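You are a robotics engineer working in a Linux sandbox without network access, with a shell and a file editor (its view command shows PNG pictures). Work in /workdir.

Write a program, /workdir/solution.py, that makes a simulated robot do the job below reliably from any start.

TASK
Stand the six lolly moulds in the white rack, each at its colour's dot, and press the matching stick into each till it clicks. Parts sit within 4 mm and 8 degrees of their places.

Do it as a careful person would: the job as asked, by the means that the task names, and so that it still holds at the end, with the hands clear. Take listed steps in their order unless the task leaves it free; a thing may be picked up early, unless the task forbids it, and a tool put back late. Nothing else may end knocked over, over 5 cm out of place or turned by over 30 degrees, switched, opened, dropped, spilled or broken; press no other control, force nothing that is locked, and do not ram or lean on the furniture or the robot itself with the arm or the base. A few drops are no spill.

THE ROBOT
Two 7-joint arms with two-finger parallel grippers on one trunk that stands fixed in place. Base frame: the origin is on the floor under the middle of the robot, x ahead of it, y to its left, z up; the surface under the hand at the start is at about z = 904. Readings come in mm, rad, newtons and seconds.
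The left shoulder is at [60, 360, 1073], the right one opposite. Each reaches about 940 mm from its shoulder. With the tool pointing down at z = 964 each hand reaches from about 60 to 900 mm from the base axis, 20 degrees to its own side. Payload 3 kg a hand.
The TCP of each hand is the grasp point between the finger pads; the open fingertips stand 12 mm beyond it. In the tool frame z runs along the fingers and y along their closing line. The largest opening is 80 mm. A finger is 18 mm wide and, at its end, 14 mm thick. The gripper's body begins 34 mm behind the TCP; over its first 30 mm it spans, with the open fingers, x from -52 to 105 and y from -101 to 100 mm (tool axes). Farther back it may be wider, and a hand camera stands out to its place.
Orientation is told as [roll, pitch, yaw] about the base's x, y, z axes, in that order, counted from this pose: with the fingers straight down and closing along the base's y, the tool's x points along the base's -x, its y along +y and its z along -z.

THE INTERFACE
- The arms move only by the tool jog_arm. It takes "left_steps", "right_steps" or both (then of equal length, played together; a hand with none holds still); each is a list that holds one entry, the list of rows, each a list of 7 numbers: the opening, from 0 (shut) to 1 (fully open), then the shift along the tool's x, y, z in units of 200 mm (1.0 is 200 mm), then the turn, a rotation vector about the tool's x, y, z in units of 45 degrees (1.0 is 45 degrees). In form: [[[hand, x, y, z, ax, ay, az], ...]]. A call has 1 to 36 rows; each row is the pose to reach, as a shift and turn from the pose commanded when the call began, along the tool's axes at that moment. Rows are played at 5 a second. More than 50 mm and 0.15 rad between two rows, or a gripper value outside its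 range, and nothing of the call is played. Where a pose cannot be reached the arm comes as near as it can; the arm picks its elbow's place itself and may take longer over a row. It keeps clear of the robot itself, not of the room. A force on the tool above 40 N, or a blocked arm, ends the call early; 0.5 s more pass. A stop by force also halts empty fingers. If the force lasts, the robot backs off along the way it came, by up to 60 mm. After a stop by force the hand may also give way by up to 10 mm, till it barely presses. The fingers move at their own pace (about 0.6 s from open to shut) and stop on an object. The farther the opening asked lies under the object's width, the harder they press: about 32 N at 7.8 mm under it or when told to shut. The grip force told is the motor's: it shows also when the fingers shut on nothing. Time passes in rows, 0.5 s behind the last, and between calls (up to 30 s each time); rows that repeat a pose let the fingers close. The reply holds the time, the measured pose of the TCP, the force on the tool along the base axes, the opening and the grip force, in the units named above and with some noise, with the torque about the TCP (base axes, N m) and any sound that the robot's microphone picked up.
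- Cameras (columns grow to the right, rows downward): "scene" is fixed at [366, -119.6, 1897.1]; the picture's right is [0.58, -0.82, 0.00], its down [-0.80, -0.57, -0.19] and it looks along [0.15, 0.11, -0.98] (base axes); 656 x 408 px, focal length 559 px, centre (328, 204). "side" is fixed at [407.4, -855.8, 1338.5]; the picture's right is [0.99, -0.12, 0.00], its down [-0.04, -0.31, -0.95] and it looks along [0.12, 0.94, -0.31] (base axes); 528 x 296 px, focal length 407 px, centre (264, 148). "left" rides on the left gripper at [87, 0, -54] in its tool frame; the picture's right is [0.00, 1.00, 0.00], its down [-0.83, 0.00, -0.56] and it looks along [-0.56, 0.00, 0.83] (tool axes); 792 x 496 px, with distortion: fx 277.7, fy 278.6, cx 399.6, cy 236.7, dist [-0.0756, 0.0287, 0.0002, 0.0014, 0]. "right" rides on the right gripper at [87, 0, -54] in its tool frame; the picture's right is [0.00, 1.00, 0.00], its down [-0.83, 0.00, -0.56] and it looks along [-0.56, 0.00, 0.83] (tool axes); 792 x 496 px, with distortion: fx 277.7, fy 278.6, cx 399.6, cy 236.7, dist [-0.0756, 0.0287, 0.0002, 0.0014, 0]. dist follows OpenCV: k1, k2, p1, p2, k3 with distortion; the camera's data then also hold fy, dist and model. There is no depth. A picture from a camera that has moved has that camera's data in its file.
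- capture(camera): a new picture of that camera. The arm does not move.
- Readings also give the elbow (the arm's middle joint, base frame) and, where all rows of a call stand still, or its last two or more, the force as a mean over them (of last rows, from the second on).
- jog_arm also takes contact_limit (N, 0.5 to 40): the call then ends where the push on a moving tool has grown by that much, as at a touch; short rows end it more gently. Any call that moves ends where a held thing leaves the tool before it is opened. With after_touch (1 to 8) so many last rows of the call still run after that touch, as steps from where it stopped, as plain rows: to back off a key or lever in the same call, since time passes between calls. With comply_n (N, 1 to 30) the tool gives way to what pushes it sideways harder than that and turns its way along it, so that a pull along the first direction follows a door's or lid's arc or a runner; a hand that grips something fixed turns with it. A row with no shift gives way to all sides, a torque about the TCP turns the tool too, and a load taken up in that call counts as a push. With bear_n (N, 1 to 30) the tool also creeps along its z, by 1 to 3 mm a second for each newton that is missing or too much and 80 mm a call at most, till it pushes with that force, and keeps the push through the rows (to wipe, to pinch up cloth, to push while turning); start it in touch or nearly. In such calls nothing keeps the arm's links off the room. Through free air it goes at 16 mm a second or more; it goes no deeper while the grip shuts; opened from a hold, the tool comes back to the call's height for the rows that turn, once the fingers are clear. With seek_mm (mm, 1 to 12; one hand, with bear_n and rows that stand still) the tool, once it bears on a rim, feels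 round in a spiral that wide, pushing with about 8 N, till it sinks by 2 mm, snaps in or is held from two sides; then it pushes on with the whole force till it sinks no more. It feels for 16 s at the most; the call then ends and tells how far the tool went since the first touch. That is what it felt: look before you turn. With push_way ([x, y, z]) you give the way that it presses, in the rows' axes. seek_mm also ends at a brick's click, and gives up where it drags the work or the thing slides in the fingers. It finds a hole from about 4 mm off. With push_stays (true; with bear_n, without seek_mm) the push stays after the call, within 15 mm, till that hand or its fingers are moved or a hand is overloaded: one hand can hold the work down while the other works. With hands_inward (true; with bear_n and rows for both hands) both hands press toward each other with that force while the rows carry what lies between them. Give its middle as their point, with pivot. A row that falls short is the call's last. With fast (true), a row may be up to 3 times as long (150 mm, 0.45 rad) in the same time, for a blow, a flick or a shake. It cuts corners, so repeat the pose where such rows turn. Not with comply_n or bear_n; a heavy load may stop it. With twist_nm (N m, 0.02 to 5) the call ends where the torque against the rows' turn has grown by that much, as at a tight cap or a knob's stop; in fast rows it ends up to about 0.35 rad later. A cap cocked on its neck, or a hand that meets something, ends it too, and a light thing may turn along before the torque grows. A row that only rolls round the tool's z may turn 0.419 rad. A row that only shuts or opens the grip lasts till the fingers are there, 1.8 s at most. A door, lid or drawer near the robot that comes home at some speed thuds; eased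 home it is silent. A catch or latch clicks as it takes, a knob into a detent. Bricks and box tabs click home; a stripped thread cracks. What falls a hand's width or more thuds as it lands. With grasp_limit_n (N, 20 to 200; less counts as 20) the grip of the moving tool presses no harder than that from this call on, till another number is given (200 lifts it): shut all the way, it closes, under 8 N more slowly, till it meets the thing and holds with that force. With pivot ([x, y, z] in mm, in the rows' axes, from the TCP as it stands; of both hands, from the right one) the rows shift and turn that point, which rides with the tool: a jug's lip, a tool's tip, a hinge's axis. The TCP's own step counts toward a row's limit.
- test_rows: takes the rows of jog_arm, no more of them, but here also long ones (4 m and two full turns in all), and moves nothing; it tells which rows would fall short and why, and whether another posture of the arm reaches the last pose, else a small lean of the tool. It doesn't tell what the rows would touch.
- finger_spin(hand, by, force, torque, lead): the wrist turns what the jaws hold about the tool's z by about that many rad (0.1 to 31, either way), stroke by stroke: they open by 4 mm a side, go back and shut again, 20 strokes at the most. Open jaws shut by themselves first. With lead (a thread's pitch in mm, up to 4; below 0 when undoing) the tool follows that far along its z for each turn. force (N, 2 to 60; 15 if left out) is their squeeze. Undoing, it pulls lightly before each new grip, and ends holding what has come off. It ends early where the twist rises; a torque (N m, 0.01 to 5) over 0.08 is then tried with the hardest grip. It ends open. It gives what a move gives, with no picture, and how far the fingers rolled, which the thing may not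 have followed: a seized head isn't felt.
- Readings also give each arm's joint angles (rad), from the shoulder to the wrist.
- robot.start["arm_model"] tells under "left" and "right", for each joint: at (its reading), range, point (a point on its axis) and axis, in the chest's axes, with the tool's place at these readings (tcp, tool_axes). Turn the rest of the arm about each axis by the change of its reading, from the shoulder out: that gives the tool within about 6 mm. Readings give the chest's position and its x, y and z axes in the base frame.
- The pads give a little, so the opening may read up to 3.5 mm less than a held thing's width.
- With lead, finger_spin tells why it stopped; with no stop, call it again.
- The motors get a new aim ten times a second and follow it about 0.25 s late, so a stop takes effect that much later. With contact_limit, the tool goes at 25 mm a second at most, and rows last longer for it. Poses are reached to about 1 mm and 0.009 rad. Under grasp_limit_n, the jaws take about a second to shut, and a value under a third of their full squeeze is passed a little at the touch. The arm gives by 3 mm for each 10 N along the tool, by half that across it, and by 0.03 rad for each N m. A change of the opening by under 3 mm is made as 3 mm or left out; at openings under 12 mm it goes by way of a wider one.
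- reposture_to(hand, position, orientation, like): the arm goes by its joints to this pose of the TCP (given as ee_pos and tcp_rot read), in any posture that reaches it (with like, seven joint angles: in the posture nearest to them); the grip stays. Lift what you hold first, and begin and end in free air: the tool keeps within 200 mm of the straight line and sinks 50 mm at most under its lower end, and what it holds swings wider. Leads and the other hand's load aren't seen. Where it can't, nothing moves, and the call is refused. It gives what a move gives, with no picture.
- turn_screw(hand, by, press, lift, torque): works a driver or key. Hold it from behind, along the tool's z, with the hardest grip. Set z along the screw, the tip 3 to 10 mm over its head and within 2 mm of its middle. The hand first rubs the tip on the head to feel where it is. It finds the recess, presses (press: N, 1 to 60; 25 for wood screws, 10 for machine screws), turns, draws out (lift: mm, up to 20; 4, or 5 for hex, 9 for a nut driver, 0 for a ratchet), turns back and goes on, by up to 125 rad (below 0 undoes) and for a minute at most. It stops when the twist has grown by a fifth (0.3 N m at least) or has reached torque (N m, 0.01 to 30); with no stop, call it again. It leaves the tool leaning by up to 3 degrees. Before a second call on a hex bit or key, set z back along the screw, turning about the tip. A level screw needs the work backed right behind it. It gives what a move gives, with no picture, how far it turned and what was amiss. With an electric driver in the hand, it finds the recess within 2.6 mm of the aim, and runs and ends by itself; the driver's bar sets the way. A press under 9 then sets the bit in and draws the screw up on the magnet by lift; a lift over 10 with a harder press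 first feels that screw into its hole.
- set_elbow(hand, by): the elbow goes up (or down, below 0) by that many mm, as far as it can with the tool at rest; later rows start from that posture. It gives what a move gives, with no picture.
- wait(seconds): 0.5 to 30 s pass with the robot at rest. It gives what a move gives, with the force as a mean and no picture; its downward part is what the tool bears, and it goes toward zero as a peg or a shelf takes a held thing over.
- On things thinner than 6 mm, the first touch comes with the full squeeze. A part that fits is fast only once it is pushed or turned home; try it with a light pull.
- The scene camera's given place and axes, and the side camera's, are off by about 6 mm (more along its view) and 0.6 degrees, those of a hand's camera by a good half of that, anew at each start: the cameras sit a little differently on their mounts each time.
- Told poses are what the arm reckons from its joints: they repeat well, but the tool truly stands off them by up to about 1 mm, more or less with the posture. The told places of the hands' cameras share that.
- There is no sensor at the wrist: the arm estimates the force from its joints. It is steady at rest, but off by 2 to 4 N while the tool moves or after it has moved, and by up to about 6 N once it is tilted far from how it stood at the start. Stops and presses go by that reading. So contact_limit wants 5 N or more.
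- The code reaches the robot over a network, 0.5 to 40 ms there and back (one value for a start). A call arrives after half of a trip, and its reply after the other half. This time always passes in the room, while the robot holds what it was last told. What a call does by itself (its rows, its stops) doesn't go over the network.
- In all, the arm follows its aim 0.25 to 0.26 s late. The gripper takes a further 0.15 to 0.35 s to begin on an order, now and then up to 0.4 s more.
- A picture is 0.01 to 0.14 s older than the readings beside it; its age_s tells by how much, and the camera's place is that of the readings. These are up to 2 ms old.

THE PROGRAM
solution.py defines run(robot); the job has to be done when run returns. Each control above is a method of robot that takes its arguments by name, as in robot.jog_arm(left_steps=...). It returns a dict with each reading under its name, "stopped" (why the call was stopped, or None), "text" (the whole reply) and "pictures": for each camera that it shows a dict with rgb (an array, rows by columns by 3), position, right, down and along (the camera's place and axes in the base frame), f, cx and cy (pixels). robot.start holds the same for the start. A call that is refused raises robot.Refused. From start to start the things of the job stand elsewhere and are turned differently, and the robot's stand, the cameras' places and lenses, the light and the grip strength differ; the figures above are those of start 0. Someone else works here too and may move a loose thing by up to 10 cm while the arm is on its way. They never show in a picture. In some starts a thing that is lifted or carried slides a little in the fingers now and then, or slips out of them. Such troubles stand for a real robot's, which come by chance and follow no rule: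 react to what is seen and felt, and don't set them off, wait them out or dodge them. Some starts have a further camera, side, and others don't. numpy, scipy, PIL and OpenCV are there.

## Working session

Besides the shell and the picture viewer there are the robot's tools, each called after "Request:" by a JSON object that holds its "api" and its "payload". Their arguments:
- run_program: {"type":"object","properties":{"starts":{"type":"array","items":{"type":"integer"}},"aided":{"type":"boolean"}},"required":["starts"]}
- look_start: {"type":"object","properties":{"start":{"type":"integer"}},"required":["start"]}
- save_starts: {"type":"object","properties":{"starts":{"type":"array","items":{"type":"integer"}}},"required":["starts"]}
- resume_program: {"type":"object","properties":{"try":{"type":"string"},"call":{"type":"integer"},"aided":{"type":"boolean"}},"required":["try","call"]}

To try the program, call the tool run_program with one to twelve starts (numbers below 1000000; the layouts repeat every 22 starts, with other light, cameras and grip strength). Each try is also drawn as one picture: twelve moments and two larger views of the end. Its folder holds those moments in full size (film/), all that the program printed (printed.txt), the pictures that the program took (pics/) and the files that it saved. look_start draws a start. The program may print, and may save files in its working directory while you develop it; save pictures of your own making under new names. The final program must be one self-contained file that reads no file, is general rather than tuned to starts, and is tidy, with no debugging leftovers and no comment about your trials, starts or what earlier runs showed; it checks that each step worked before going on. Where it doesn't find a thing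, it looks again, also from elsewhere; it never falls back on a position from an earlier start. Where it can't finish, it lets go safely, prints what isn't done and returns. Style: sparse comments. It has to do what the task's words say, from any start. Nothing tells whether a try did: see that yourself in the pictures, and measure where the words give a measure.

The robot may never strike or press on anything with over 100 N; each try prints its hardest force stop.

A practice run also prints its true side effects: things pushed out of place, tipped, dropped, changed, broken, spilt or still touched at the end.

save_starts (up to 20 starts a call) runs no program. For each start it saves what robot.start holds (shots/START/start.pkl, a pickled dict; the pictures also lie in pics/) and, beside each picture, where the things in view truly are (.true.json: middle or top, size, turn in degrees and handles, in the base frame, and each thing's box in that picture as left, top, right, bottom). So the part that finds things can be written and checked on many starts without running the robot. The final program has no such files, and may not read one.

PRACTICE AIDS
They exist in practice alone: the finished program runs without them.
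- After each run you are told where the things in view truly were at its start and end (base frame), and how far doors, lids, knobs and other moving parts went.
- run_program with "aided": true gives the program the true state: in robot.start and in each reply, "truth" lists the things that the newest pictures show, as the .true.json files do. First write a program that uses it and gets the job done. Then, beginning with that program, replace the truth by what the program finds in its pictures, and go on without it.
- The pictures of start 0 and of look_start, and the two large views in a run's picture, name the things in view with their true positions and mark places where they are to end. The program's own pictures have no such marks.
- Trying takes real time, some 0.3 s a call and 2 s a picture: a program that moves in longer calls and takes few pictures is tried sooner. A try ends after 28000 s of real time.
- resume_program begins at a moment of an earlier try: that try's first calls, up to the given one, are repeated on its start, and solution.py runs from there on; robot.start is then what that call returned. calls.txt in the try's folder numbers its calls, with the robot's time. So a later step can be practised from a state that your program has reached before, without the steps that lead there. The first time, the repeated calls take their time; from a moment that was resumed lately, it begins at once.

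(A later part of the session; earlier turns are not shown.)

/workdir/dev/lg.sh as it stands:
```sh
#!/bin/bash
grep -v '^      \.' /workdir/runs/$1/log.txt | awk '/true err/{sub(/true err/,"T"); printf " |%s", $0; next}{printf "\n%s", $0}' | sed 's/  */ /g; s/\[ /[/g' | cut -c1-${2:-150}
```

Request:
{"api": "run_program", "payload": {"starts": [25,26,28,29,30,31,34,36], "aided": true}}

```text
start 25: the program ran to its end; ended at 437 s after 224 calls; force stops 0; side effects: none; picture: runs/013_start25/film.png
truly, at the start (base frame, mm): red lolly mould middle [763.0, -22.0, 954.0], turned -90.0 degrees; orange lolly mould middle [711.0, -207.0, 944.0], turned -10.0 degrees; yellow lolly mould middle [763.0, 140.0, 954.0], turned -90.0 degrees; green lolly mould middle [763.0, -76.0, 954.0], turned -90.0 degrees; blue lolly mould middle [763.0, 32.0, 954.0], turned -90.0 degrees; purple lolly mould middle [763.0, 86.0, 954.0], turned -90.0 degrees; red lolly stick middle [534.0, -76.0, 965.0], turned -90.0 degrees; orange lolly stick middle [409.0, 269.0, 919.0], turned 132.0 degrees; yellow lolly stick middle [534.0, -130.0, 965.0], turned -90.0 degrees; green lolly stick middle [534.0, 86.0, 965.0], turned -90.0 degrees; blue lolly stick middle [534.0, -22.0, 965.0], turned -90.0 degrees; purple lolly stick middle [534.0, 32.0, 965.0], turned -90.0 degrees; toaster lever middle [661.0, 330.0, 1030.0], slid to -0.0 (shut 0.0, open 76.0); toaster middle [692.0, 330.0, 999.0], turned -90.0 degrees; toaster browning dial middle [552.0, 300.0, 942.0], turned to 100.0 degrees (shut 0.0, open 250.0); toaster cancel button middle [555.0, 360.0, 942.0], slid to -0.0 (shut 0.0, open 2.0)
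truly, at the end (base frame, mm): red lolly mould middle [654.0, 141.0, 961.0], turned 90.0 degrees; orange lolly mould middle [655.0, 87.0, 961.0], turned -90.0 degrees; yellow lolly mould middle [655.0, 33.0, 961.0], turned -90.0 degrees; green lolly mould middle [655.0, -20.0, 961.0], turned 90.0 degrees; blue lolly mould middle [653.0, -74.0, 961.0], turned -90.0 degrees; purple lolly mould middle [654.0, -129.0, 961.0], turned -90.0 degrees; red lolly stick middle [654.0, 141.0, 998.0], turned -91.0 degrees; orange lolly stick middle [655.0, 87.0, 998.0], turned -89.0 degrees; yellow lolly stick middle [655.0, 33.0, 998.0], turned -90.0 degrees; green lolly stick middle [655.0, -19.0, 998.0], turned -90.0 degrees; blue lolly stick middle [653.0, -74.0, 998.0], turned -90.0 degrees; purple lolly stick middle [654.0, -129.0, 998.0], turned -89.0 degrees; kitchen scale tare button middle [519.0, -376.0, 923.0], slid to -0.0 (shut 0.0, open 2.0); mug middle [555.0, -500.0, 951.0], turned -110.0 degrees; toaster cancel button middle [555.0, 360.0, 942.0], slid to -0.0 (shut 0.0, open 2.0); toaster browning dial middle [552.0, 300.0, 942.0], turned to 100.0 degrees (shut 0.0, open 250.0)
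truly, parts that move: toaster lever slides from 0 (shut) to 76 (open) mm: -0 at the start, -0 to -0 on the way, -0 at the end; toaster browning dial turns from 0 (shut) to 250 (open) degrees: 100 at the start, 100 to 100 on the way, 100 at the end; toaster cancel button slides from 0 (shut) to 2 (open) mm: -0 at the start, -0 to -0 on the way, -0 at the end; dial turns from 0 (shut) to 355 (open) degrees: 0 at the start, 0 to 0 on the way, 0 at the end; kitchen scale tare button slides from 0 (shut) to 2 (open) mm: -0 at the start, -0 to -0 on the way, -0 at the end; kettle switch turns from 0 (shut) to 14 (open) degrees: 0 at the start, 0 to 0 on the way, 0 at the end; top drawer slides from 0 (shut) to 475 (open) mm: 0 at the start, 0 to 0 on the way, 0 at the end; kettle lid turns from 0 (shut) to 82 (open) degrees: -0 at the start, -0 to -0 on the way, -0 at the end
All six moulds stand in the rack with their sticks in.
sim 437 real 854 cpu 59

start 26: the program ran to its end; ended at 600 s after 293 calls; force stops 0; side effects: none; picture: runs/013_start26/film.png
truly, at the start (base frame, mm): red lolly mould middle [763.0, -22.0, 954.0], turned -90.0 degrees; orange lolly mould middle [742.0, -247.0, 914.0], turned -155.0 degrees; yellow lolly mould middle [872.0, 147.0, 914.0], turned 108.0 degrees; green lolly mould middle [763.0, -76.0, 954.0], turned -90.0 degrees; blue lolly mould middle [718.0, 26.0, 954.0], turned 76.0 degrees; purple lolly mould middle [726.0, 85.0, 954.0], turned -113.0 degrees; red lolly stick middle [583.0, -91.0, 929.0], turned -15.0 degrees; orange lolly stick middle [391.0, 213.0, 919.0], turned 114.0 degrees; yellow lolly stick middle [495.0, -183.0, 951.0], turned 22.0 degrees; green lolly stick middle [534.0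, 86.0, 965.0], turned -90.0 degrees; blue lolly stick middle [534.0, -22.0, 965.0], turned -90.0 degrees; purple lolly stick middle [534.0, 32.0, 965.0], turned -90.0 degrees; toaster lever middle [661.0, 330.0, 1030.0], slid to -0.0 (shut 0.0, open 76.0); toaster browning dial middle [552.0, 300.0, 942.0], turned to 100.0 degrees (shut 0.0, open 250.0); kitchen scale tare button middle [519.0, -376.0, 923.0], slid to -0.0 (shut 0.0, open 2.0); kitchen scale middle [610.0, -330.0, 913.0], turned -96.0 degrees
truly, at the end (base frame, mm): red lolly mould middle [654.0, 140.0, 961.0], turned 90.0 degrees; orange lolly mould middle [653.0, 87.0, 961.0], turned -90.0 degrees; yellow lolly mould middle [653.0, 34.0, 961.0], turned -90.0 degrees; green lolly mould middle [654.0, -21.0, 961.0], turned -90.0 degrees; blue lolly mould middle [653.0, -75.0, 961.0], turned 91.0 degrees; purple lolly mould middle [654.0, -128.0, 961.0], turned -90.0 degrees; red lolly stick middle [654.0, 139.0, 999.0], turned 90.0 degrees; orange lolly stick middle [653.0, 87.0, 998.0], turned -90.0 degrees; yellow lolly stick middle [653.0, 34.0, 998.0], turned 90.0 degrees; green lolly stick middle [654.0, -22.0, 998.0], turned -90.0 degrees; blue lolly stick middle [653.0, -76.0, 998.0], turned -90.0 degrees; purple lolly stick middle [654.0, -129.0, 998.0], turned -90.0 degrees; kitchen scale tare button middle [519.0, -376.0, 923.0], slid to -0.0 (shut 0.0, open 2.0); mug middle [555.0, -500.0, 951.0], turned -110.0 degrees; toaster cancel button middle [555.0, 360.0, 942.0], slid to -0.0 (shut 0.0, open 2.0); toaster browning dial middle [552.0, 300.0, 942.0], turned to 100.0 degrees (shut 0.0, open 250.0)
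truly, parts that move: toaster lever slides from 0 (shut) to 76 (open) mm: -0 at the start, -0 to -0 on the way, -0 at the end; toaster browning dial turns from 0 (shut) to 250 (open) degrees: 100 at the start, 100 to 100 on the way, 100 at the end; kitchen scale tare button slides from 0 (shut) to 2 (open) mm: -0 at the start, -0 to -0 on the way, -0 at the end; toaster cancel button slides from 0 (shut) to 2 (open) mm: -0 at the start, -0 to -0 on the way, -0 at the end; dial turns from 0 (shut) to 355 (open) degrees: 0 at the start, 0 to 0 on the way, 0 at the end; kettle switch turns from 0 (shut) to 14 (open) degrees: 0 at the start, 0 to 0 on the way, 0 at the end
465 TROUBLE the fingers met something on the way to the red stick
All six moulds stand in the rack with their sticks in.
sim 600 real 1095 cpu 103

start 28: the program ran to its end; ended at 738 s after 394 calls; force stops 0; side effects: none; picture: runs/013_start28/film.png
truly, at the start (base frame, mm): red lolly mould middle [713.0, -122.0, 954.0], turned -90.0 degrees; orange lolly mould middle [718.0, -313.0, 944.0], turned 178.0 degrees; yellow lolly mould middle [713.0, 40.0, 954.0], turned -90.0 degrees; green lolly mould middle [713.0, -176.0, 954.0], turned -90.0 degrees; blue lolly mould middle [713.0, -68.0, 954.0], turned -90.0 degrees; purple lolly mould middle [713.0, -14.0, 954.0], turned -90.0 degrees; red lolly stick middle [484.0, -176.0, 965.0], turned -90.0 degrees; orange lolly stick middle [530.0, 28.0, 929.0], turned -151.0 degrees; yellow lolly stick middle [421.0, -323.0, 919.0], turned -26.0 degrees; green lolly stick middle [529.0, -39.0, 929.0], turned -167.0 degrees; blue lolly stick middle [484.0, -122.0, 965.0], turned -90.0 degrees; purple lolly stick middle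 [484.0, -68.0, 965.0], turned -90.0 degrees; toaster lever middle [611.0, 230.0, 1030.0], slid to -0.0 (shut 0.0, open 76.0); toaster browning dial middle [502.0, 200.0, 942.0], turned to 100.0 degrees (shut 0.0, open 250.0); toaster cancel button middle [505.0, 260.0, 942.0], slid to -0.0 (shut 0.0, open 2.0); toaster middle [642.0, 230.0, 999.0], turned -90.0 degrees
truly, at the end (base frame, mm): red lolly mould middle [604.0, 36.0, 961.0], turned -90.0 degrees; orange lolly mould middle [602.0, -17.0, 961.0], turned -90.0 degrees; yellow lolly mould middle [602.0, -72.0, 961.0], turned -90.0 degrees; green lolly mould middle [603.0, -125.0, 961.0], turned 90.0 degrees; blue lolly mould middle [604.0, -180.0, 961.0], turned -90.0 degrees; purple lolly mould middle [603.0, -234.0, 961.0], turned -90.0 degrees; red lolly stick middle [604.0, 35.0, 998.0], turned -90.0 degrees; orange lolly stick middle [603.0, -18.0, 999.0], turned 91.0 degrees; yellow lolly stick middle [603.0, -73.0, 998.0], turned 91.0 degrees; green lolly stick middle [330.0, -93.0, 919.0], turned -90.0 degrees; blue lolly stick middle [604.0, -181.0, 998.0], turned -90.0 degrees; purple lolly stick middle [603.0, -235.0, 998.0], turned -90.0 degrees; kitchen scale tare button middle [469.0, -476.0, 923.0], slid to -0.0 (shut 0.0, open 2.0); kettle lid middle [621.0, 505.0, 1119.0], turned to -0.0 degrees (shut 0.0, open 82.0); kettle switch middle [523.0, 453.0, 942.0], turned to 0.0 degrees (shut 0.0, open 14.0); mug middle [505.0, -600.0, 951.0], turned -110.0 degrees
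truly, parts that move: toaster lever slides from 0 (shut) to 76 (open) mm: -0 at the start, -0 to -0 on the way, -0 at the end; toaster browning dial turns from 0 (shut) to 250 (open) degrees: 100 at the start, 100 to 100 on the way, 100 at the end; toaster cancel button slides from 0 (shut) to 2 (open) mm: -0 at the start, -0 to -0 on the way, -0 at the end; dial turns from 0 (shut) to 355 (open) degrees: 0 at the start, 0 to 0 on the way, 0 at the end; kitchen scale tare button slides from 0 (shut) to 2 (open) mm: -0 at the start, -0 to -0 on the way, -0 at the end; kettle lid turns from 0 (shut) to 82 (open) degrees: -0 at the start, -0 to -0 on the way, -0 at the end; kettle switch turns from 0 (shut) to 14 (open) degrees: 0 at the start, 0 to 0 on the way, 0 at the end; top drawer slides from 0 (shut) to 475 (open) mm: 0 at the start, 0 to 0 on the way, 0 at the end
270 TROUBLE the fingers met something on the way to the yellow stick
362 TROUBLE the left hand did not arrive: stopped in row 10 (left hand): the held thing left the tool; the commanded pose is now the measured one
522 TROUBLE the fingers met something on the way to the green stick
565 TROUBLE the fingers met something on the way to the green stick
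608 TROUBLE the fingers met something on the way to the green stick
649 TROUBLE the fingers met something on the way to the green stick
691 TROUBLE the fingers met something on the way to the green stick
734 TROUBLE the fingers met something on the way to the green stick
Not done: green stick.
sim 737 real 1288 cpu 104

start 29: the program ran to its end; ended at 941 s after 447 calls; force stops 0; side effects: none; picture: runs/013_start29/film.png
truly, at the start (base frame, mm): red lolly mould middle [763.0, -122.0, 954.0], turned -90.0 degrees; orange lolly mould middle [763.0, -230.0, 954.0], turned -90.0 degrees; yellow lolly mould middle [727.0, 111.0, 948.0], turned -50.0 degrees; green lolly mould middle [763.0, -176.0, 954.0], turned -90.0 degrees; blue lolly mould middle [763.0, -68.0, 954.0], turned -90.0 degrees; purple lolly mould middle [763.0, -14.0, 954.0], turned -90.0 degrees; red lolly stick middle [353.0, -188.0, 919.0], turned -92.0 degrees; orange lolly stick middle [575.0, 69.0, 929.0], turned -6.0 degrees; yellow lolly stick middle [563.0, -296.0, 919.0], turned -37.0 degrees; green lolly stick middle [581.0, -17.0, 929.0], turned -8.0 degrees; blue lolly stick middle [534.0, -122.0, 965.0], turned -90.0 degrees; purple lolly stick middle [534.0, -68.0, 965.0], turned -90.0 degrees; toaster browning dial middle [552.0, 200.0, 942.0], turned to 100.0 degrees (shut 0.0, open 250.0); toaster lever middle [661.0, 230.0, 1030.0], slid to -0.0 (shut 0.0, open 76.0); toaster cancel button middle [555.0, 260.0, 942.0], slid to -0.0 (shut 0.0, open 2.0); toaster middle [692.0, 230.0, 999.0], turned -90.0 degrees
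truly, at the end (base frame, mm): red lolly mould middle [653.0, 41.0, 961.0], turned -89.0 degrees; orange lolly mould middle [653.0, -14.0, 961.0], turned -89.0 degrees; yellow lolly mould middle [653.0, -68.0, 961.0], turned -90.0 degrees; green lolly mould middle [654.0, -122.0, 961.0], turned -89.0 degrees; blue lolly mould middle [655.0, -175.0, 961.0], turned -90.0 degrees; purple lolly mould middle [655.0, -229.0, 961.0], turned -90.0 degrees; red lolly stick middle [653.0, 42.0, 998.0], turned -90.0 degrees; orange lolly stick middle [653.0, -13.0, 998.0], turned 91.0 degrees; yellow lolly stick middle [653.0, -68.0, 998.0], turned -89.0 degrees; green lolly stick middle [654.0, -121.0, 998.0], turned 90.0 degrees; blue lolly stick middle [655.0, -175.0, 998.0], turned -89.0 degrees; purple lolly stick middle [655.0, -229.0, 998.0], turned -89.0 degrees; kitchen scale tare button middle [519.0, -476.0, 923.0], slid to -0.0 (shut 0.0, open 2.0); kettle switch middle [573.0, 453.0, 942.0], turned to 0.0 degrees (shut 0.0, open 14.0); kettle lid middle [671.0, 505.0, 1119.0], turned to -0.0 degrees (shut 0.0, open 82.0); mug middle [555.0, -600.0, 951.0], turned -110.0 degrees
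truly, parts that move: toaster browning dial turns from 0 (shut) to 250 (open) degrees: 100 at the start, 100 to 100 on the way, 100 at the end; toaster lever slides from 0 (shut) to 76 (open) mm: -0 at the start, -0 to -0 on the way, -0 at the end; toaster cancel button slides from 0 (shut) to 2 (open) mm: -0 at the start, -0 to -0 on the way, -0 at the end; kitchen scale tare button slides from 0 (shut) to 2 (open) mm: -0 at the start, -0 to -0 on the way, -0 at the end; kettle switch turns from 0 (shut) to 14 (open) degrees: 0 at the start, 0 to 0 on the way, 0 at the end; kettle lid turns from 0 (shut) to 82 (open) degrees: -0 at the start, -0 to -0 on the way, -0 at the end; dial turns from 0 (shut) to 355 (open) degrees: 0 at the start, 0 to 0 on the way, 0 at the end; top drawer slides from 0 (shut) to 475 (open) mm: 0 at the start, 0 to 0 on the way, 0 at the end
446 TROUBLE the yellow stick is not where it was
533 TROUBLE the fingers met something on the way to the red stick
592 TROUBLE the left hand did not arrive: stopped in row 5 (left hand): the held thing left the tool; the commanded pose is now the measured one
647 TROUBLE the fingers met something on the way to the red stick
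704 TROUBLE the fingers met something on the way to the red stick
All six moulds stand in the rack with their sticks in.
sim 940 real 1643 cpu 197

start 30: the program ran to its end; ended at 6 s after 11 calls; force stops 0; side effects: none; picture: runs/013_start30/film.png
truly, at the start (base frame, mm): red lolly mould middle [671.0, -116.0, 954.0], turned 85.0 degrees; orange lolly mould middle [679.0, -230.0, 954.0], turned -105.0 degrees; yellow lolly mould middle [668.0, 42.0, 954.0], turned -92.0 degrees; green lolly mould middle [713.0, -176.0, 954.0], turned -90.0 degrees; blue lolly mould middle [713.0, -68.0, 954.0], turned -90.0 degrees; purple lolly mould middle [713.0, -14.0, 954.0], turned -90.0 degrees; red lolly stick middle [484.0, -176.0, 965.0], turned -90.0 degrees; orange lolly stick middle [510.0, 108.0, 919.0], turned -150.0 degrees; yellow lolly stick middle [441.0, -262.0, 951.0], turned -178.0 degrees; green lolly stick middle [484.0, -14.0, 965.0], turned -90.0 degrees; blue lolly stick middle [484.0, -122.0, 965.0], turned -90.0 degrees; purple lolly stick middle [484.0, -68.0, 965.0], turned -90.0 degrees; toaster browning dial middle [502.0, 200.0, 942.0], turned to 100.0 degrees (shut 0.0, open 250.0); kitchen scale tare button middle [469.0, -476.0, 923.0], slid to -0.0 (shut 0.0, open 2.0); kitchen scale middle [560.0, -430.0, 913.0], turned -96.0 degrees; toaster cancel button middle [505.0, 260.0, 942.0], slid to -0.0 (shut 0.0, open 2.0)
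truly, at the end (base frame, mm): red lolly mould middle [671.0, -116.0, 954.0], turned 85.0 degrees; orange lolly mould middle [679.0, -230.0, 954.0], turned -105.0 degrees; yellow lolly mould middle [668.0, 42.0, 954.0], turned -92.0 degrees; green lolly mould middle [713.0, -176.0, 954.0], turned -90.0 degrees; blue lolly mould middle [713.0, -68.0, 954.0], turned -90.0 degrees; purple lolly mould middle [713.0, -14.0, 954.0], turned -90.0 degrees; red lolly stick middle [484.0, -176.0, 965.0], turned -90.0 degrees; orange lolly stick middle [510.0, 108.0, 919.0], turned -150.0 degrees; yellow lolly stick middle [441.0, -262.0, 951.0], turned -178.0 degrees; green lolly stick middle [484.0, -14.0, 965.0], turned -90.0 degrees; blue lolly stick middle [484.0, -122.0, 965.0], turned -90.0 degrees; purple lolly stick middle [484.0, -68.0, 965.0], turned -90.0 degrees; kettle lid middle [621.0, 505.0, 1119.0], turned to -0.0 degrees (shut 0.0, open 82.0); kettle switch middle [523.0, 453.0, 942.0], turned to 0.0 degrees (shut 0.0, open 14.0); kitchen scale tare button middle [469.0, -476.0, 923.0], slid to -0.0 (shut 0.0, open 2.0); toaster cancel button middle [505.0, 260.0, 942.0], slid to -0.0 (shut 0.0, open 2.0)
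truly, parts that move: toaster browning dial turns from 0 (shut) to 250 (open) degrees: 100 at the start, 100 to 100 on the way, 100 at the end; kitchen scale tare button slides from 0 (shut) to 2 (open) mm: -0 at the start, -0 to -0 on the way, -0 at the end; toaster cancel button slides from 0 (shut) to 2 (open) mm: -0 at the start, -0 to -0 on the way, -0 at the end; kettle lid turns from 0 (shut) to 82 (open) degrees: -0 at the start, -0 to -0 on the way, -0 at the end; kettle switch turns from 0 (shut) to 14 (open) degrees: 0 at the start, 0 to 0 on the way, 0 at the end
0 TROUBLE a move was refused: row 3 steps farther than a row can; nothing moved
0 TROUBLE a move was refused: row 3 steps farther than a row can; nothing moved
0 TROUBLE a move was refused: row 3 steps farther than a row can; nothing moved
0 TROUBLE a move was refused: row 3 steps farther than a row can; nothing moved
0 TROUBLE a move was refused: row 3 steps farther than a row can; nothing moved
0 TROUBLE a move was refused: row 3 steps farther than a row can; nothing moved
0 TROUBLE a move was refused: row 3 steps farther than a row can; nothing moved
0 TROUBLE a move was refused: row 3 steps farther than a row can; nothing moved
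Not done: red mould, orange mould, yellow mould, green mould, blue mould, purple mould, red stick, orange stick, yellow stick, green stick, blue stick, purple stick.
sim 5 real 10 cpu 1

start 31: the program ran to its end; ended at 857 s after 435 calls; force stops 0; side effects: none; picture: runs/013_start31/film.png
truly, at the start (base frame, mm): red lolly mould middle [763.0, -22.0, 954.0], turned -90.0 degrees; orange lolly mould middle [769.0, -231.0, 914.0], turned -161.0 degrees; yellow lolly mould middle [763.0, 140.0, 954.0], turned -90.0 degrees; green lolly mould middle [724.0, -76.0, 954.0], turned 88.0 degrees; blue lolly mould middle [763.0, 32.0, 954.0], turned -90.0 degrees; purple lolly mould middle [763.0, 86.0, 954.0], turned -90.0 degrees; red lolly stick middle [585.0, -118.0, 929.0], turned -13.0 degrees; orange lolly stick middle [571.0, 189.0, 929.0], turned 54.0 degrees; yellow lolly stick middle [444.0, -132.0, 919.0], turned -81.0 degrees; green lolly stick middle [372.0, 145.0, 927.0], turned 129.0 degrees; blue lolly stick middle [534.0, -22.0, 965.0], turned -90.0 degrees; purple lolly stick middle [534.0, 32.0, 965.0], turned -90.0 degrees; toaster lever middle [661.0, 330.0, 1030.0], slid to -0.0 (shut 0.0, open 76.0); toaster middle [692.0, 330.0, 999.0], turned -90.0 degrees; toaster browning dial middle [552.0, 300.0, 942.0], turned to 100.0 degrees (shut 0.0, open 250.0); toaster cancel button middle [555.0, 360.0, 942.0], slid to -0.0 (shut 0.0, open 2.0)
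truly, at the end (base frame, mm): red lolly mould middle [652.0, 139.0, 961.0], turned -90.0 degrees; orange lolly mould middle [653.0, 86.0, 961.0], turned -90.0 degrees; yellow lolly mould middle [652.0, 31.0, 961.0], turned -90.0 degrees; green lolly mould middle [654.0, -23.0, 961.0], turned 90.0 degrees; blue lolly mould middle [653.0, -77.0, 961.0], turned -90.0 degrees; purple lolly mould middle [654.0, -131.0, 961.0], turned -90.0 degrees; red lolly stick middle [385.0, 126.0, 919.0], turned -81.0 degrees; orange lolly stick middle [571.0, 189.0, 929.0], turned 54.0 degrees; yellow lolly stick middle [652.0, 31.0, 998.0], turned 90.0 degrees; green lolly stick middle [654.0, -22.0, 998.0], turned -90.0 degrees; blue lolly stick middle [653.0, -77.0, 998.0], turned -89.0 degrees; purple lolly stick middle [654.0, -131.0, 998.0], turned -90.0 degrees; kitchen scale tare button middle [519.0, -376.0, 923.0], slid to -0.0 (shut 0.0, open 2.0); mug middle [555.0, -500.0, 951.0], turned -110.0 degrees; toaster cancel button middle [555.0, 360.0, 942.0], slid to -0.0 (shut 0.0, open 2.0); toaster browning dial middle [552.0, 300.0, 942.0], turned to 100.0 degrees (shut 0.0, open 250.0)
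truly, parts that move: toaster lever slides from 0 (shut) to 76 (open) mm: -0 at the start, -0 to -0 on the way, -0 at the end; toaster browning dial turns from 0 (shut) to 250 (open) degrees: 100 at the start, 100 to 100 on the way, 100 at the end; toaster cancel button slides from 0 (shut) to 2 (open) mm: -0 at the start, -0 to -0 on the way, -0 at the end; dial turns from 0 (shut) to 355 (open) degrees: 0 at the start, 0 to 0 on the way, 0 at the end; kitchen scale tare button slides from 0 (shut) to 2 (open) mm: -0 at the start, -0 to -0 on the way, -0 at the end; top drawer slides from 0 (shut) to 475 (open) mm: 0 at the start, 0 to 0 on the way, 0 at the end; second drawer slides from 0 (shut) to 475 (open) mm: 0 at the start, 0 to 0 on the way, 0 at the end; kettle switch turns from 0 (shut) to 14 (open) degrees: 0 at the start, 0 to 0 on the way, 0 at the end
134 TROUBLE the orange mould is not where it was
562 TROUBLE the fingers met something on the way to the red stick
611 TROUBLE the fingers met something on the way to the red stick
659 TROUBLE the fingers met something on the way to the red stick
708 TROUBLE the fingers met something on the way to the red stick
756 TROUBLE the fingers met something on the way to the red stick
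805 TROUBLE the fingers met something on the way to the red stick
853 TROUBLE the fingers met something on the way to the red stick
Not done: red stick, orange stick.
sim 857 real 1449 cpu 153

start 34: the program ran to its end; ended at 705 s after 391 calls; force stops 0; side effects: none; picture: runs/013_start34/film.png
truly, at the start (base frame, mm): red lolly mould middle [713.0, -172.0, 954.0], turned -90.0 degrees; orange lolly mould middle [729.0, -384.0, 922.0], turned 94.0 degrees; yellow lolly mould middle [713.0, -10.0, 954.0], turned -90.0 degrees; green lolly mould middle [668.0, -264.0, 954.0], turned -90.0 degrees; blue lolly mould middle [713.0, -118.0, 954.0], turned -90.0 degrees; purple lolly mould middle [713.0, -64.0, 954.0], turned -90.0 degrees; red lolly stick middle [484.0, -226.0, 965.0], turned -90.0 degrees; orange lolly stick middle [464.0, 100.0, 927.0], turned 141.0 degrees; yellow lolly stick middle [494.0, -362.0, 927.0], turned -93.0 degrees; green lolly stick middle [484.0, -64.0, 965.0], turned -90.0 degrees; blue lolly stick middle [484.0, -172.0, 965.0], turned -90.0 degrees; purple lolly stick middle [484.0, -118.0, 965.0], turned -90.0 degrees; toaster lever middle [611.0, 180.0, 1030.0], slid to -0.0 (shut 0.0, open 76.0); toaster middle [642.0, 180.0, 999.0], turned -90.0 degrees; toaster browning dial middle [502.0, 150.0, 942.0], turned to 100.0 degrees (shut 0.0, open 250.0); toaster cancel button middle [505.0, 210.0, 942.0], slid to -0.0 (shut 0.0, open 2.0)
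truly, at the end (base frame, mm): red lolly mould middle [605.0, -11.0, 961.0], turned -90.0 degrees; orange lolly mould middle [603.0, -64.0, 961.0], turned 90.0 degrees; yellow lolly mould middle [603.0, -119.0, 961.0], turned -90.0 degrees; green lolly mould middle [605.0, -173.0, 961.0], turned -90.0 degrees; blue lolly mould middle [604.0, -227.0, 961.0], turned -90.0 degrees; purple lolly mould middle [603.0, -280.0, 961.0], turned -90.0 degrees; red lolly stick middle [605.0, -10.0, 998.0], turned -90.0 degrees; orange lolly stick middle [330.0, -147.0, 919.0], turned 90.0 degrees; yellow lolly stick middle [603.0, -119.0, 998.0], turned -90.0 degrees; green lolly stick middle [605.0, -172.0, 998.0], turned -90.0 degrees; blue lolly stick middle [604.0, -227.0, 998.0], turned -90.0 degrees; purple lolly stick middle [603.0, -281.0, 998.0], turned -90.0 degrees; kettle lid middle [621.0, 455.0, 1119.0], turned to -0.0 degrees (shut 0.0, open 82.0); kettle switch middle [523.0, 403.0, 942.0], turned to 0.0 degrees (shut 0.0, open 14.0); kitchen scale tare button middle [469.0, -526.0, 923.0], slid to -0.0 (shut 0.0, open 2.0); kettle middle [620.0, 427.0, 1018.0], turned -90.0 degrees
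truly, parts that move: toaster lever slides from 0 (shut) to 76 (open) mm: -0 at the start, -0 to -0 on the way, -0 at the end; toaster browning dial turns from 0 (shut) to 250 (open) degrees: 100 at the start, 100 to 100 on the way, 100 at the end; toaster cancel button slides from 0 (shut) to 2 (open) mm: -0 at the start, -0 to -0 on the way, -0 at the end; kitchen scale tare button slides from 0 (shut) to 2 (open) mm: -0 at the start, -0 to -0 on the way, -0 at the end; dial turns from 0 (shut) to 355 (open) degrees: 0 at the start, 0 to 0 on the way, 0 at the end; kettle lid turns from 0 (shut) to 82 (open) degrees: -0 at the start, -0 to -0 on the way, -0 at the end; kettle switch turns from 0 (shut) to 14 (open) degrees: 0 at the start, 0 to 0 on the way, 0 at the end
402 TROUBLE the fingers met something on the way to the orange stick
439 TROUBLE the left hand did not arrive: None
479 TROUBLE the left hand did not arrive: None
532 TROUBLE a move was refused: row 3 steps farther than a row can; nothing moved
574 TROUBLE the fingers met something on the way to the orange stick
614 TROUBLE the fingers met something on the way to the orange stick
657 TROUBLE the fingers met something on the way to the orange stick
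700 TROUBLE the fingers met something on the way to the orange stick
Not done: orange stick.
sim 704 real 1247 cpu 94

start 36: the program ran to its end; ended at 686 s after 382 calls; force stops 0; side effects: none; picture: runs/013_start36/film.png
truly, at the start (base frame, mm): red lolly mould middle [713.0, -122.0, 954.0], turned -90.0 degrees; orange lolly mould middle [713.0, -230.0, 954.0], turned -90.0 degrees; yellow lolly mould middle [713.0, 40.0, 954.0], turned -90.0 degrees; green lolly mould middle [669.0, -197.0, 954.0], turned -77.0 degrees; blue lolly mould middle [713.0, -68.0, 954.0], turned -90.0 degrees; purple lolly mould middle [713.0, -14.0, 954.0], turned -90.0 degrees; red lolly stick middle [484.0, -176.0, 965.0], turned -90.0 degrees; orange lolly stick middle [484.0, 40.0, 965.0], turned -90.0 degrees; yellow lolly stick middle [491.0, -292.0, 951.0], turned 97.0 degrees; green lolly stick middle [527.0, -20.0, 929.0], turned -175.0 degrees; blue lolly stick middle [484.0, -122.0, 965.0], turned -90.0 degrees; purple lolly stick middle [484.0, -68.0, 965.0], turned -90.0 degrees; toaster lever middle [611.0, 230.0, 1030.0], slid to -0.0 (shut 0.0, open 76.0); toaster browning dial middle [502.0, 200.0, 942.0], turned to 100.0 degrees (shut 0.0, open 250.0); toaster middle [642.0, 230.0, 999.0], turned -90.0 degrees; toaster cancel button middle [505.0, 260.0, 942.0], slid to -0.0 (shut 0.0, open 2.0)
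truly, at the end (base frame, mm): red lolly mould middle [605.0, 39.0, 961.0], turned -90.0 degrees; orange lolly mould middle [605.0, -14.0, 961.0], turned 90.0 degrees; yellow lolly mould middle [606.0, -68.0, 961.0], turned -90.0 degrees; green lolly mould middle [606.0, -123.0, 961.0], turned -90.0 degrees; blue lolly mould middle [607.0, -176.0, 961.0], turned -90.0 degrees; purple lolly mould middle [606.0, -230.0, 961.0], turned -90.0 degrees; red lolly stick middle [605.0, 39.0, 998.0], turned -90.0 degrees; orange lolly stick middle [604.0, -14.0, 999.0], turned -90.0 degrees; yellow lolly stick middle [606.0, -68.0, 998.0], turned -89.0 degrees; green lolly stick middle [329.0, -95.0, 919.0], turned -90.0 degrees; blue lolly stick middle [607.0, -177.0, 998.0], turned -90.0 degrees; purple lolly stick middle [606.0, -230.0, 998.0], turned -90.0 degrees; kitchen scale tare button middle [469.0, -476.0, 923.0], slid to -0.0 (shut 0.0, open 2.0); kettle lid middle [621.0, 505.0, 1119.0], turned to -0.0 degrees (shut 0.0, open 82.0); kettle switch middle [523.0, 453.0, 942.0], turned to 0.0 degrees (shut 0.0, open 14.0); mug middle [505.0, -600.0, 951.0], turned -110.0 degrees
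truly, parts that move: toaster lever slides from 0 (shut) to 76 (open) mm: -0 at the start, -0 to -0 on the way, -0 at the end; toaster browning dial turns from 0 (shut) to 250 (open) degrees: 100 at the start, 100 to 100 on the way, 100 at the end; toaster cancel button slides from 0 (shut) to 2 (open) mm: -0 at the start, -0 to -0 on the way, -0 at the end; dial turns from 0 (shut) to 355 (open) degrees: 0 at the start, 0 to 0 on the way, 0 at the end; kitchen scale tare button slides from 0 (shut) to 2 (open) mm: -0 at the start, -0 to -0 on the way, -0 at the end; kettle lid turns from 0 (shut) to 82 (open) degrees: -0 at the start, -0 to -0 on the way, -0 at the end; kettle switch turns from 0 (shut) to 14 (open) degrees: 0 at the start, 0 to 0 on the way, 0 at the end
374 TROUBLE the fingers met something on the way to the green stick
420 TROUBLE the fingers met something on the way to the green stick
460 TROUBLE the fingers met something on the way to the green stick
502 TROUBLE the fingers met something on the way to the green stick
548 TROUBLE the fingers met something on the way to the green stick
596 TROUBLE the fingers met something on the way to the green stick
638 TROUBLE the fingers met something on the way to the green stick
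682 TROUBLE the fingers met something on the way to the green stick
Not done: green stick.
sim 685 real 1181 cpu 75
```

```bash
cd /workdir; for r in 26 28 29 31 34 36; do echo "== $r"; grep -m1 -B6 'TROUBLE the fingers met' runs/013_start$r/log.txt | grep -v 'true err' | cut -c1-170; done; echo; grep -B3 -m2 'did not arrive: None' runs/013_start34/log.txt | cut -c1-150
```

```text
== 26
      . 456.3 r n4 [ 654.   34. 1073.] e[-0.7  1.   0.1] F[ 0.7 -0.7 -0.6] g23.4  
      . 463.2 r n9 [385.  31. 957.] e[-0.5  0.1  0.5] F[-0.7 -0.1 -0.7] g29.4  
463 take red stick right cost 6.8 tilt 27 yaw 100 [ 0. -7. 22.] w 18.0 op 30
463   hover 0.79 92 [-1.   1.3 -0.1 -0.2 -0.  -0.5]
      . 465.2 r n6 [382.  43. 922.] e[ 0.2 -0.2 17.7] F[0.4 1.5 2.5] g29.7 stopped in row 5 (right hand): the force on the tool changed by as much as was asked; the  
465 TROUBLE the fingers met something on the way to the red stick
== 28
      . 258.6 r n4 [ 604.   37. 1076.] e[-0.4 -2.2  1. ] F[-0.1 -0.5  1.7] g23.7  
      . 268.4 r n12 [ 408. -351.  956.] e[-0.4 -2.6  1.8] F[-0.7 -0.6  1.9] g30.7  
268 take yellow stick right cost 6.3 tilt 23 yaw 64 [ 0. -7. 22.] w 18.0 op 31
268   hover 0.76 90 [ 0.9  1.9  0.1 -0.3  0.1 -0.1]
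      . 270.4 r n7 [ 412. -341.  921.] e[-0.5 -2.1 16.9] F[ 0.6 -0.2  2.2] g30.7 stopped in row 6 (right hand): the force on the tool changed by as much as was asked; the
270 TROUBLE the fingers met something on the way to the yellow stick
== 29
      . 528.6 l n1 [351. -94. 962.] e[-0.3  0.  -0.6] F[0.8 1.  1.6] g30.0  0.0
      . 530.8 l n8 [333. -95. 956.] e[ 0.3  0.4 -0.5] F[0.2 0.7 0.3] g30.0  
530 take red stick left cost 6.7 tilt 42 yaw 0 [ 0.  7. 27.] w 18.0 op 30
530   hover 0.76 82 [ 0.8  1.1 -0.6 -0.   0.2  0.5]
      . 533.2 l n7 [353. -94. 921.] e[-1.  -0.3 10.2] F[0.4 0.4 1.8] g30.0 stopped in row 7 (left hand): the force on the tool changed by as much as was asked; the c 
533 TROUBLE the fingers met something on the way to the red stick
== 31
      . 552.6 r n4 [352. 120. 962.] e[ 0.   0.2 -0.3] F[ 0.8 -1.5 -3.1] g29.8  
      . 560.6 r n26 [346. 119. 957.] e[-0.3  0.1 -0.3] F[ 0.4 -0.9  0.7] g29.8  
560 take red stick right cost 5.7 tilt 27 yaw 10 [ 0. -7. 22.] w 18.0 op 30
560   hover 0.83 90 [ 1.4  0.4  0.2 -0.2  0.4 -0.1]
      . 562.5 r n6 [358. 121. 922.] e[-0.9 -0.9 17.2] F[-1.1 -0.5  1.6] g29.8 stopped in row 5 (right hand): the force on the tool changed by as much as was asked; the  
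562 TROUBLE the fingers met something on the way to the red stick
== 34
      . 397.8 l n1 [ 330.  430. 1194.] e[ 0.2  0.  -0.1] F[ 0.1  0.  -1.3] g80.1  0.0
      . 401.9 l n16 [ 290. -166.  983.] e[-1.1  6.5  3.3] F[0.5 0.9 1.9] g15.6  
401 take orange stick left cost 10.4 tilt 49 yaw -9 [24.5 18.   5.3] w 3.9 op 16
401   hover 0.77 126 [ 1.4  1.1 -0.2 -0.1 -0.   0.7]
      . 402.7 l n8 [ 313. -158.  948.] e[-23.8  -2.   39. ] F[0.3 1.1 2. ] g15.6  
402 TROUBLE the fingers met something on the way to the orange stick
== 36
      . 365.0 l n4 [301. -95. 962.] e[0.2 0.4 0.2] F[-0.5  0.4  0.6] g30.0  
      . 372.9 l n28 [269. -94. 955.] e[ 0.   0.8 -0.4] F[1.8 2.8 4.5] g30.0  
372 take green stick left cost 3.2 tilt 57 yaw -0 [ 0. -7. 34.] w 18.0 op 30
372   hover 0.79 63 [ 2.4  0.2 -0.6  0.   0.3  0.1]
      . 374.9 l n8 [297. -94. 919.] e[-13.5  -0.5  22.9] F[-3.1  2.3  2.5] g30.0 stopped in row 5 (left hand): the force on the tool changed by as much as was asked; the 
374 TROUBLE the fingers met something on the way to the green stick

      . 432.5 r n1 [ 669. -280. 1116.] e[-0.2  0.2 -0.2] F[-0.7  1.  -1.7] g80.1  0.0
      . 435.6 r n13 [ 330. -430. 1194.] e[ 0.2 -0.4  0.3] F[-0.6  0.6  0. ] g80.1  
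      . 439.7 l n16 [ 290. -165.  983.] e[0.4 7.3 4. ] F[0.6 0.6 0.8] g16.1  
439 TROUBLE the left hand did not arrive: None
--
      . 471.9 r n1 [ 646. -294. 1117.] e[ 0.3  0.2 -0.2] F[ 0.2  0.5 -1.1] g80.1  0.03
      . 475.1 r n13 [ 330. -430. 1194.] e[-0.2 -0.4 -0.1] F[-1.1  2.  -1.5] g80.1  
      . 479.1 l n16 [ 290. -166.  983.] e[-0.2  6.3  5. ] F[ 1.3 -1.2  0.5] g15.9  
479 TROUBLE the left hand did not arrive: None
```

```bash
cd /workdir && ls runs/013_start36/film | head -20; ls runs/013_start36/pics | tail -22 | tr '\n' ' '; python3 - <<'E'
import cv2,numpy as np
a=cv2.imread('start0/pics/000_side.png'); b=cv2.imread('start0/pics/000_scene.png')
a=cv2.resize(a,(656,368)); cv2.imwrite('v/a.png',np.hstack([np.pad(a,((0,40),(0,0),(0,0))),b]))
E
grep -n "take\|TROUBLE" runs/013_start36/log.txt | tail -16 | cut -c1-130;  grep -n "take\|TROUBLE" runs/013_start28/log.txt | tail -18 | cut -c1-130
```

```text
00_0s.png
01_20s.png
02_83s.png
03_110s.png
04_139s.png
05_203s.png
06_254s.png
07_353s.png
08_418s.png
09_505s.png
10_648s.png
11_686s.png
393_left.json 393_left.png 398_left.json 398_left.png 401_left.json 401_left.png 404_left.json 404_left.png 407_left.json 407_left.png 409_scene.json 409_scene.png 411_right.json 411_right.png 413_right.json 413_right.png 415_right.json 415_right.png 417_right.json 417_right.png 421_left.json 421_left.png 289:372 take green stick left cost 3.2 tilt 57 yaw -0 [ 0. -7. 34.] w 18.0 op 30
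293:374 TROUBLE the fingers met something on the way to the green stick
315:417 take green stick left cost 3.3 tilt 57 yaw -0 [ 0. -7. 34.] w 18.0 op 30
319:420 TROUBLE the fingers met something on the way to the green stick
337:458 take green stick left cost 3.2 tilt 57 yaw -0 [ 0. -7. 34.] w 18.0 op 30
341:460 TROUBLE the fingers met something on the way to the green stick
361:500 take green stick left cost 3.2 tilt 57 yaw -0 [ 0. -7. 34.] w 18.0 op 30
365:502 TROUBLE the fingers met something on the way to the green stick
386:545 take green stick left cost 3.2 tilt 57 yaw -0 [ 0. -7. 34.] w 18.0 op 30
390:548 TROUBLE the fingers met something on the way to the green stick
413:593 take green stick left cost 3.2 tilt 57 yaw -0 [ 0. -7. 34.] w 18.0 op 30
417:596 TROUBLE the fingers met something on the way to the green stick
435:636 take green stick left cost 3.2 tilt 57 yaw -0 [ 0. -7. 34.] w 18.0 op 30
439:638 TROUBLE the fingers met something on the way to the green stick
461:679 take green stick left cost 3.2 tilt 57 yaw -0 [ 0. -7. 34.] w 18.0 op 30
465:682 TROUBLE the fingers met something on the way to the green stick
258:351 take green stick left cost 14.3 tilt 3 yaw 18 [  0.  -21.5   5.3] w 3.9 op 20
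268:362 TROUBLE the left hand did not arrive: stopped in row 10 (left hand): the held thing left the tool; the commanded pose is n
287:405 take orange stick left cost 20.5 tilt 5 yaw -3 [  0.  -21.5   5.3] w 3.9 op 30
308:445 take orange stick left cost 6.8 tilt 3 yaw 30 [ 0. -7. 27.] w 18.0 op 30
328:467 take orange stick left cost 3.3 tilt 27 yaw -10 [ 0. -7. 34.] w 18.0 op 30
357:496 take green stick left cost 8.7 tilt 13 yaw -173 [ 12.  -20.5   5.3] w 3.9 op 16
377:520 take green stick left cost 3.2 tilt 57 yaw -0 [ 0. -7. 34.] w 18.0 op 30
381:522 TROUBLE the fingers met something on the way to the green stick
401:563 take green stick left cost 3.3 tilt 57 yaw -0 [ 0. -7. 34.] w 18.0 op 30
405:565 TROUBLE the fingers met something on the way to the green stick
423:606 take green stick left cost 3.3 tilt 57 yaw 0 [ 0. -7. 34.] w 18.0 op 30
427:608 TROUBLE the fingers met something on the way to the green stick
445:647 take green stick left cost 3.3 tilt 57 yaw -0 [ 0. -7. 34.] w 18.0 op 30
449:649 TROUBLE the fingers met something on the way to the green stick
467:689 take green stick left cost 3.3 tilt 57 yaw -0 [ 0. -7. 34.] w 18.0 op 30
471:691 TROUBLE the fingers met something on the way to the green stick
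489:731 take green stick left cost 3.3 tilt 57 yaw -0 [ 0. -7. 34.] w 18.0 op 30
493:734 TROUBLE the fingers met something on the way to the green stick
```

View /workdir/v/a.png

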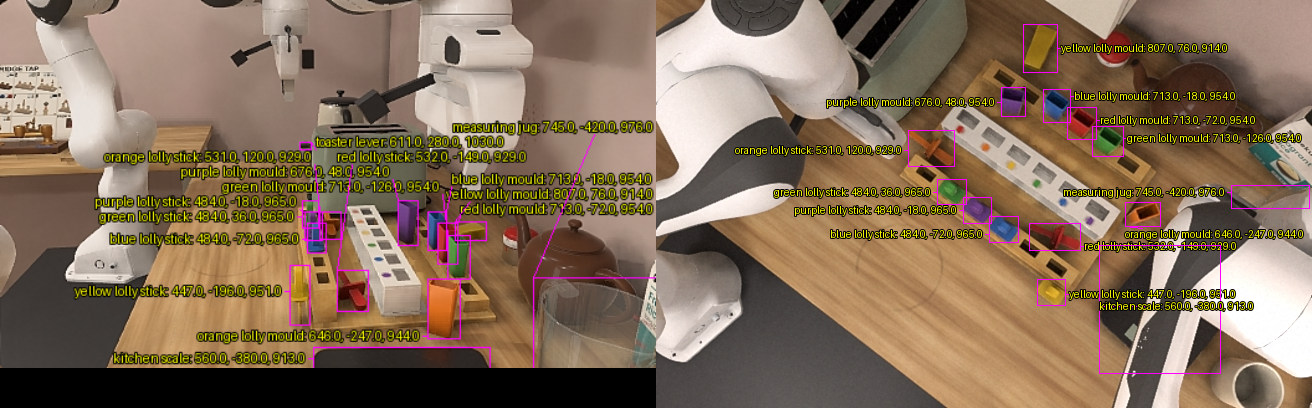

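```bash
cd /workdir && dev/lg.sh 013_start29 150 | awk '$1>=380 && $1<=520' ; echo; dev/lg.sh 013_start31 150 | awk '$1>=100 && $1<=215'; dev/lg.sh 013_start29 150 | awk '$1>=520' | grep "take\|TROUB\|survey\|put" | cut -c1-110
```

```text
385 take yellow stick right cost 8.9 tilt 12 yaw 143 [0. 20.5 5.3] w 3.9 op 16
385 hover 0.71 137 [0.1 0.5 -0.1 -0.1 0. 0.2] | T [0.6 -0. 0.8] tilt 102/102
389 gap 3.9
390 hand 0.79 138 [-0. -0. 0.7 0.2 -0.1 0.1] | T [0.5 0.6 0.4] tilt 102/102
396 put stop cost 6.3 tilt 12 yaw 70 [380. 24.7 920.1]
396 hand 0.76 140 [0.1 -0. 0. 0. -0.1 0.1] | T [-0.1 0.8 0.2] tilt 102/102
409 take yellow stick left cost 4.7 tilt 27 yaw -20 [0. 7. 34.] w 18.0 op 30
409 hover 0.73 85 [0.6 -1.3 -0.5 0. 0.3 -0.3] | T [0.6 -0.6 0.6] tilt 102/102
412 gap 18.3
414 hand 0.40 34 [-0.3 0. -0.5 0. 0. -0. ] | T [0.7 -0.7 0. ] tilt 102/101
423 put goal cost 1.8 tilt 75 yaw -180 [654.9 -64.5 998.5]
423 hand 0.57 18 [-2.5 0. 11.7 -0. 11. 0. ] | T [11.6 0.7 -5.3] tilt 11/1
425 put goal cost 1.2 tilt 64 yaw -180 [654.5 -68.1 998.5]
425 hand 0.50 27 [-17.1 -0. 14.6 -0. 0.3 0. ] | T [15.2 -0. -29.2] tilt 1/11
427 put goal cost 1.2 tilt 64 yaw -180 [654.5 -68.2 998.5]
427 hand 0.48 29 [0.1 -0. 0.1 -0. 0.1 0. ] | T [14.6 0.4 -30. ] tilt 0/11
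432 press -4.6 [0.3, -0.2, 2.2] False
434 press -11.2 [0.4, 0.6, 2.8] False
446 take yellow stick right cost 0.0 tilt 0 yaw 90 [0. 0. 36.] w 12.0 op 24
446 hover 0.24 60 [-2.8 -1.4 -0. -0. -0. 0.2] | T [-65.5 49.4 69.5] tilt 0/102
446 TROUBLE the yellow stick is not where it was
478 survey [654.7 -94.2 914.5] []
478 pressing? orange stick 14.2 15.8
478 pressing? yellow stick 11.4 12.4
504 take red stick left cost 10.3 tilt 3 yaw 178 [0. 7. 27.] w 18.0 op 30
504 hover 0.76 114 [-0.1 -0.7 -0.2 0. -0.2 -0.1] | T [0.5 -0.6 0.6] tilt 102/102
507 gap 18.0
509 hand 0.68 78 [-0.3 -0.3 -0.4 -0.1 -0. 0.4] | T [-0.1 -0.1 0.1] tilt 102/102
519 put stop cost 9.7 tilt 3 yaw 0 [380.1 -95.3 920.1]
519 hand 0.71 78 [-0.1 0. -0. -0.1 0. -0.1] | T [0.8 -0.5 -0.3] tilt 102/103

100 put goal cost 1.3 tilt 60 yaw 180 [654. 87.4 960.5]
100 hand 0.83 136 [6.6 -0. 8.6 0. 16.7 0. ] | T [10.7 0.3 1.1] tilt 17/1
102 put goal cost 0.6 tilt 43 yaw -180 [653.6 87.5 960.5]
102 hand 0.74 136 [-0.2 0. 0.4 -0.1 0.2 0. ] | T [10. 0.5 -2.7] tilt 0/16
104 lowered 43.6 0 0 [-0.4, -1.1, 0.8]
105 lowered 43.6 -3.5 0 [-0.7, -1.9, 1.5]
107 lowered 43.3 3.5 0 [-0.7, 0.9, 0.6]
109 lowered 43.5 0 2.5 [-1.9, 0.2, 0.9]
110 lowered 43.6 0 -2.5 [-2.7, 0.7, 2.8]
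112 lowered 42.8 -7 0 [-1.3, -0.6, 1.4]
114 lowered 42.9 7 0 [-1.6, 1.1, 1.5]
122 put stop cost 3.6 tilt 43 yaw -160 [349.4 -55.2 943.4]
122 hand 0.83 136 [0.2 0. -0.2 -0. -0.1 -0.1] | T [10.4 3.7 -2.5] tilt 0/17
134 take orange mould left cost 0.0 tilt 0 yaw -70 [0. 0. 30.] w 23.0 op 35
134 hover 0.09 111 [-1.3 -1.5 0. -0. 0. 1. ] | T [-27.9 -10.7 29.4] tilt 0/88
134 TROUBLE the orange mould is not where it was
164 survey [653.2 4.6 913.5] []
164 pressing? red stick 11.9 13.6
164 pressing? orange stick 13.8 15.4
179 take green mould right cost 0.0 tilt 0 yaw 90 [0. 0. 30.] w 23.0 op 35
179 hover 0.71 108 [1. 2.1 -0.2 -0.4 -0.3 -1.3] | T [0.7 2. -0.8] tilt 1/0
182 gap 21.8
184 hand 0.66 134 [-0.6 -0.1 -0.8 -0.3 -0.4 -0. ] | T [0.4 2.9 -0.9] tilt 0/0
186 put goal cost 0.0 tilt 0 yaw 90 [653.1 -21.1 960.5]
186 hand 0.73 135 [0.9 0.2 -0.1 -0. 0.5 0.1] | T [-0.2 2. 0.1] tilt 0/1
190 lowered 0.2 0 0 [-0.3, 0.6, 3.2]
200 take yellow mould left cost 0.3 tilt 18 yaw -87 [0. 0. 30.] w 23.0 op 35
200 hover 0.79 90 [1.7 0.4 0.2 -0.3 0.1 -2.6] | T [-0.3 1.1 0.4] tilt 2/0
203 gap 22.1
206 hand 0.56 119 [-0.2 0.3 0.8 -0.3 -0.2 -0. ] | T [0.3 1.5 -0.4] tilt 2/0
208 put goal cost 0.1 tilt 15 yaw -90 [652.4 30.5 960.5]
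208 hand 0.60 119 [0.2 0. -0.2 -0.2 -0.1 -0. ] | T [0.3 1.4 0.3] tilt 0/2
211 lowered 44.5 0 0 [0.4, 1.0, 1.5]
215 lowered 0.4 -3.5 0 [-1.4, 1.2, 1.0]
530 take red stick left cost 6.7 tilt 42 yaw 0 [0. 7. 27.] w 18.0 op 30
533 TROUBLE the fingers met something on the way to the red stick
562 survey [654.6 -94.3 914.5] []
582 take red stick left cost 6.6 tilt 27 yaw 0 [0. 7. 22.] w 18.0 op 30
592 TROUBLE the left hand did not arrive: stopped in row 5 (left hand): the held thing left the tool; the comm
620 survey [654.8 -94.5 914.5] []
645 take red stick left cost 6.8 tilt 27 yaw 41 [0. 7. 22.] w 18.0 op 30
647 TROUBLE the fingers met something on the way to the red stick
681 survey [654.7 -94.3 914.5] []
702 take red stick left cost 6.7 tilt 27 yaw 42 [0. 7. 22.] w 18.0 op 30
704 TROUBLE the fingers met something on the way to the red stick
733 survey [654.6 -94.3 914.5] []
754 take red stick left cost 6.7 tilt 27 yaw 42 [0. 7. 22.] w 18.0 op 30
771 put goal cost 5.7 tilt 75 yaw -180 [654. 40.7 998.5]
797 take yellow stick right cost 12.7 tilt 9 yaw 180 [12. -20.5 5.3] w 3.9 op 21
808 put stop cost 6.4 tilt 14 yaw -111 [380. 24.7 920.1]
825 take yellow stick right cost 3.3 tilt 27 yaw -20 [0. -7. 34.] w 18.0 op 30
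841 put goal cost 1.8 tilt 75 yaw 180 [653.6 -68.5 998.5]
861 take orange stick left cost 15.0 tilt 18 yaw -5 [12. 20.5 5.3] w 3.9 op 18
875 put stop cost 6.2 tilt 12 yaw -90 [380.1 -95.3 920.1]
886 take orange stick left cost 3.3 tilt 27 yaw 0 [0. 7. 34.] w 18.0 op 30
900 put goal cost 1.8 tilt 75 yaw -179 [653. -18.1 998.5]
934 survey [654. -94.3 914.5] []
```

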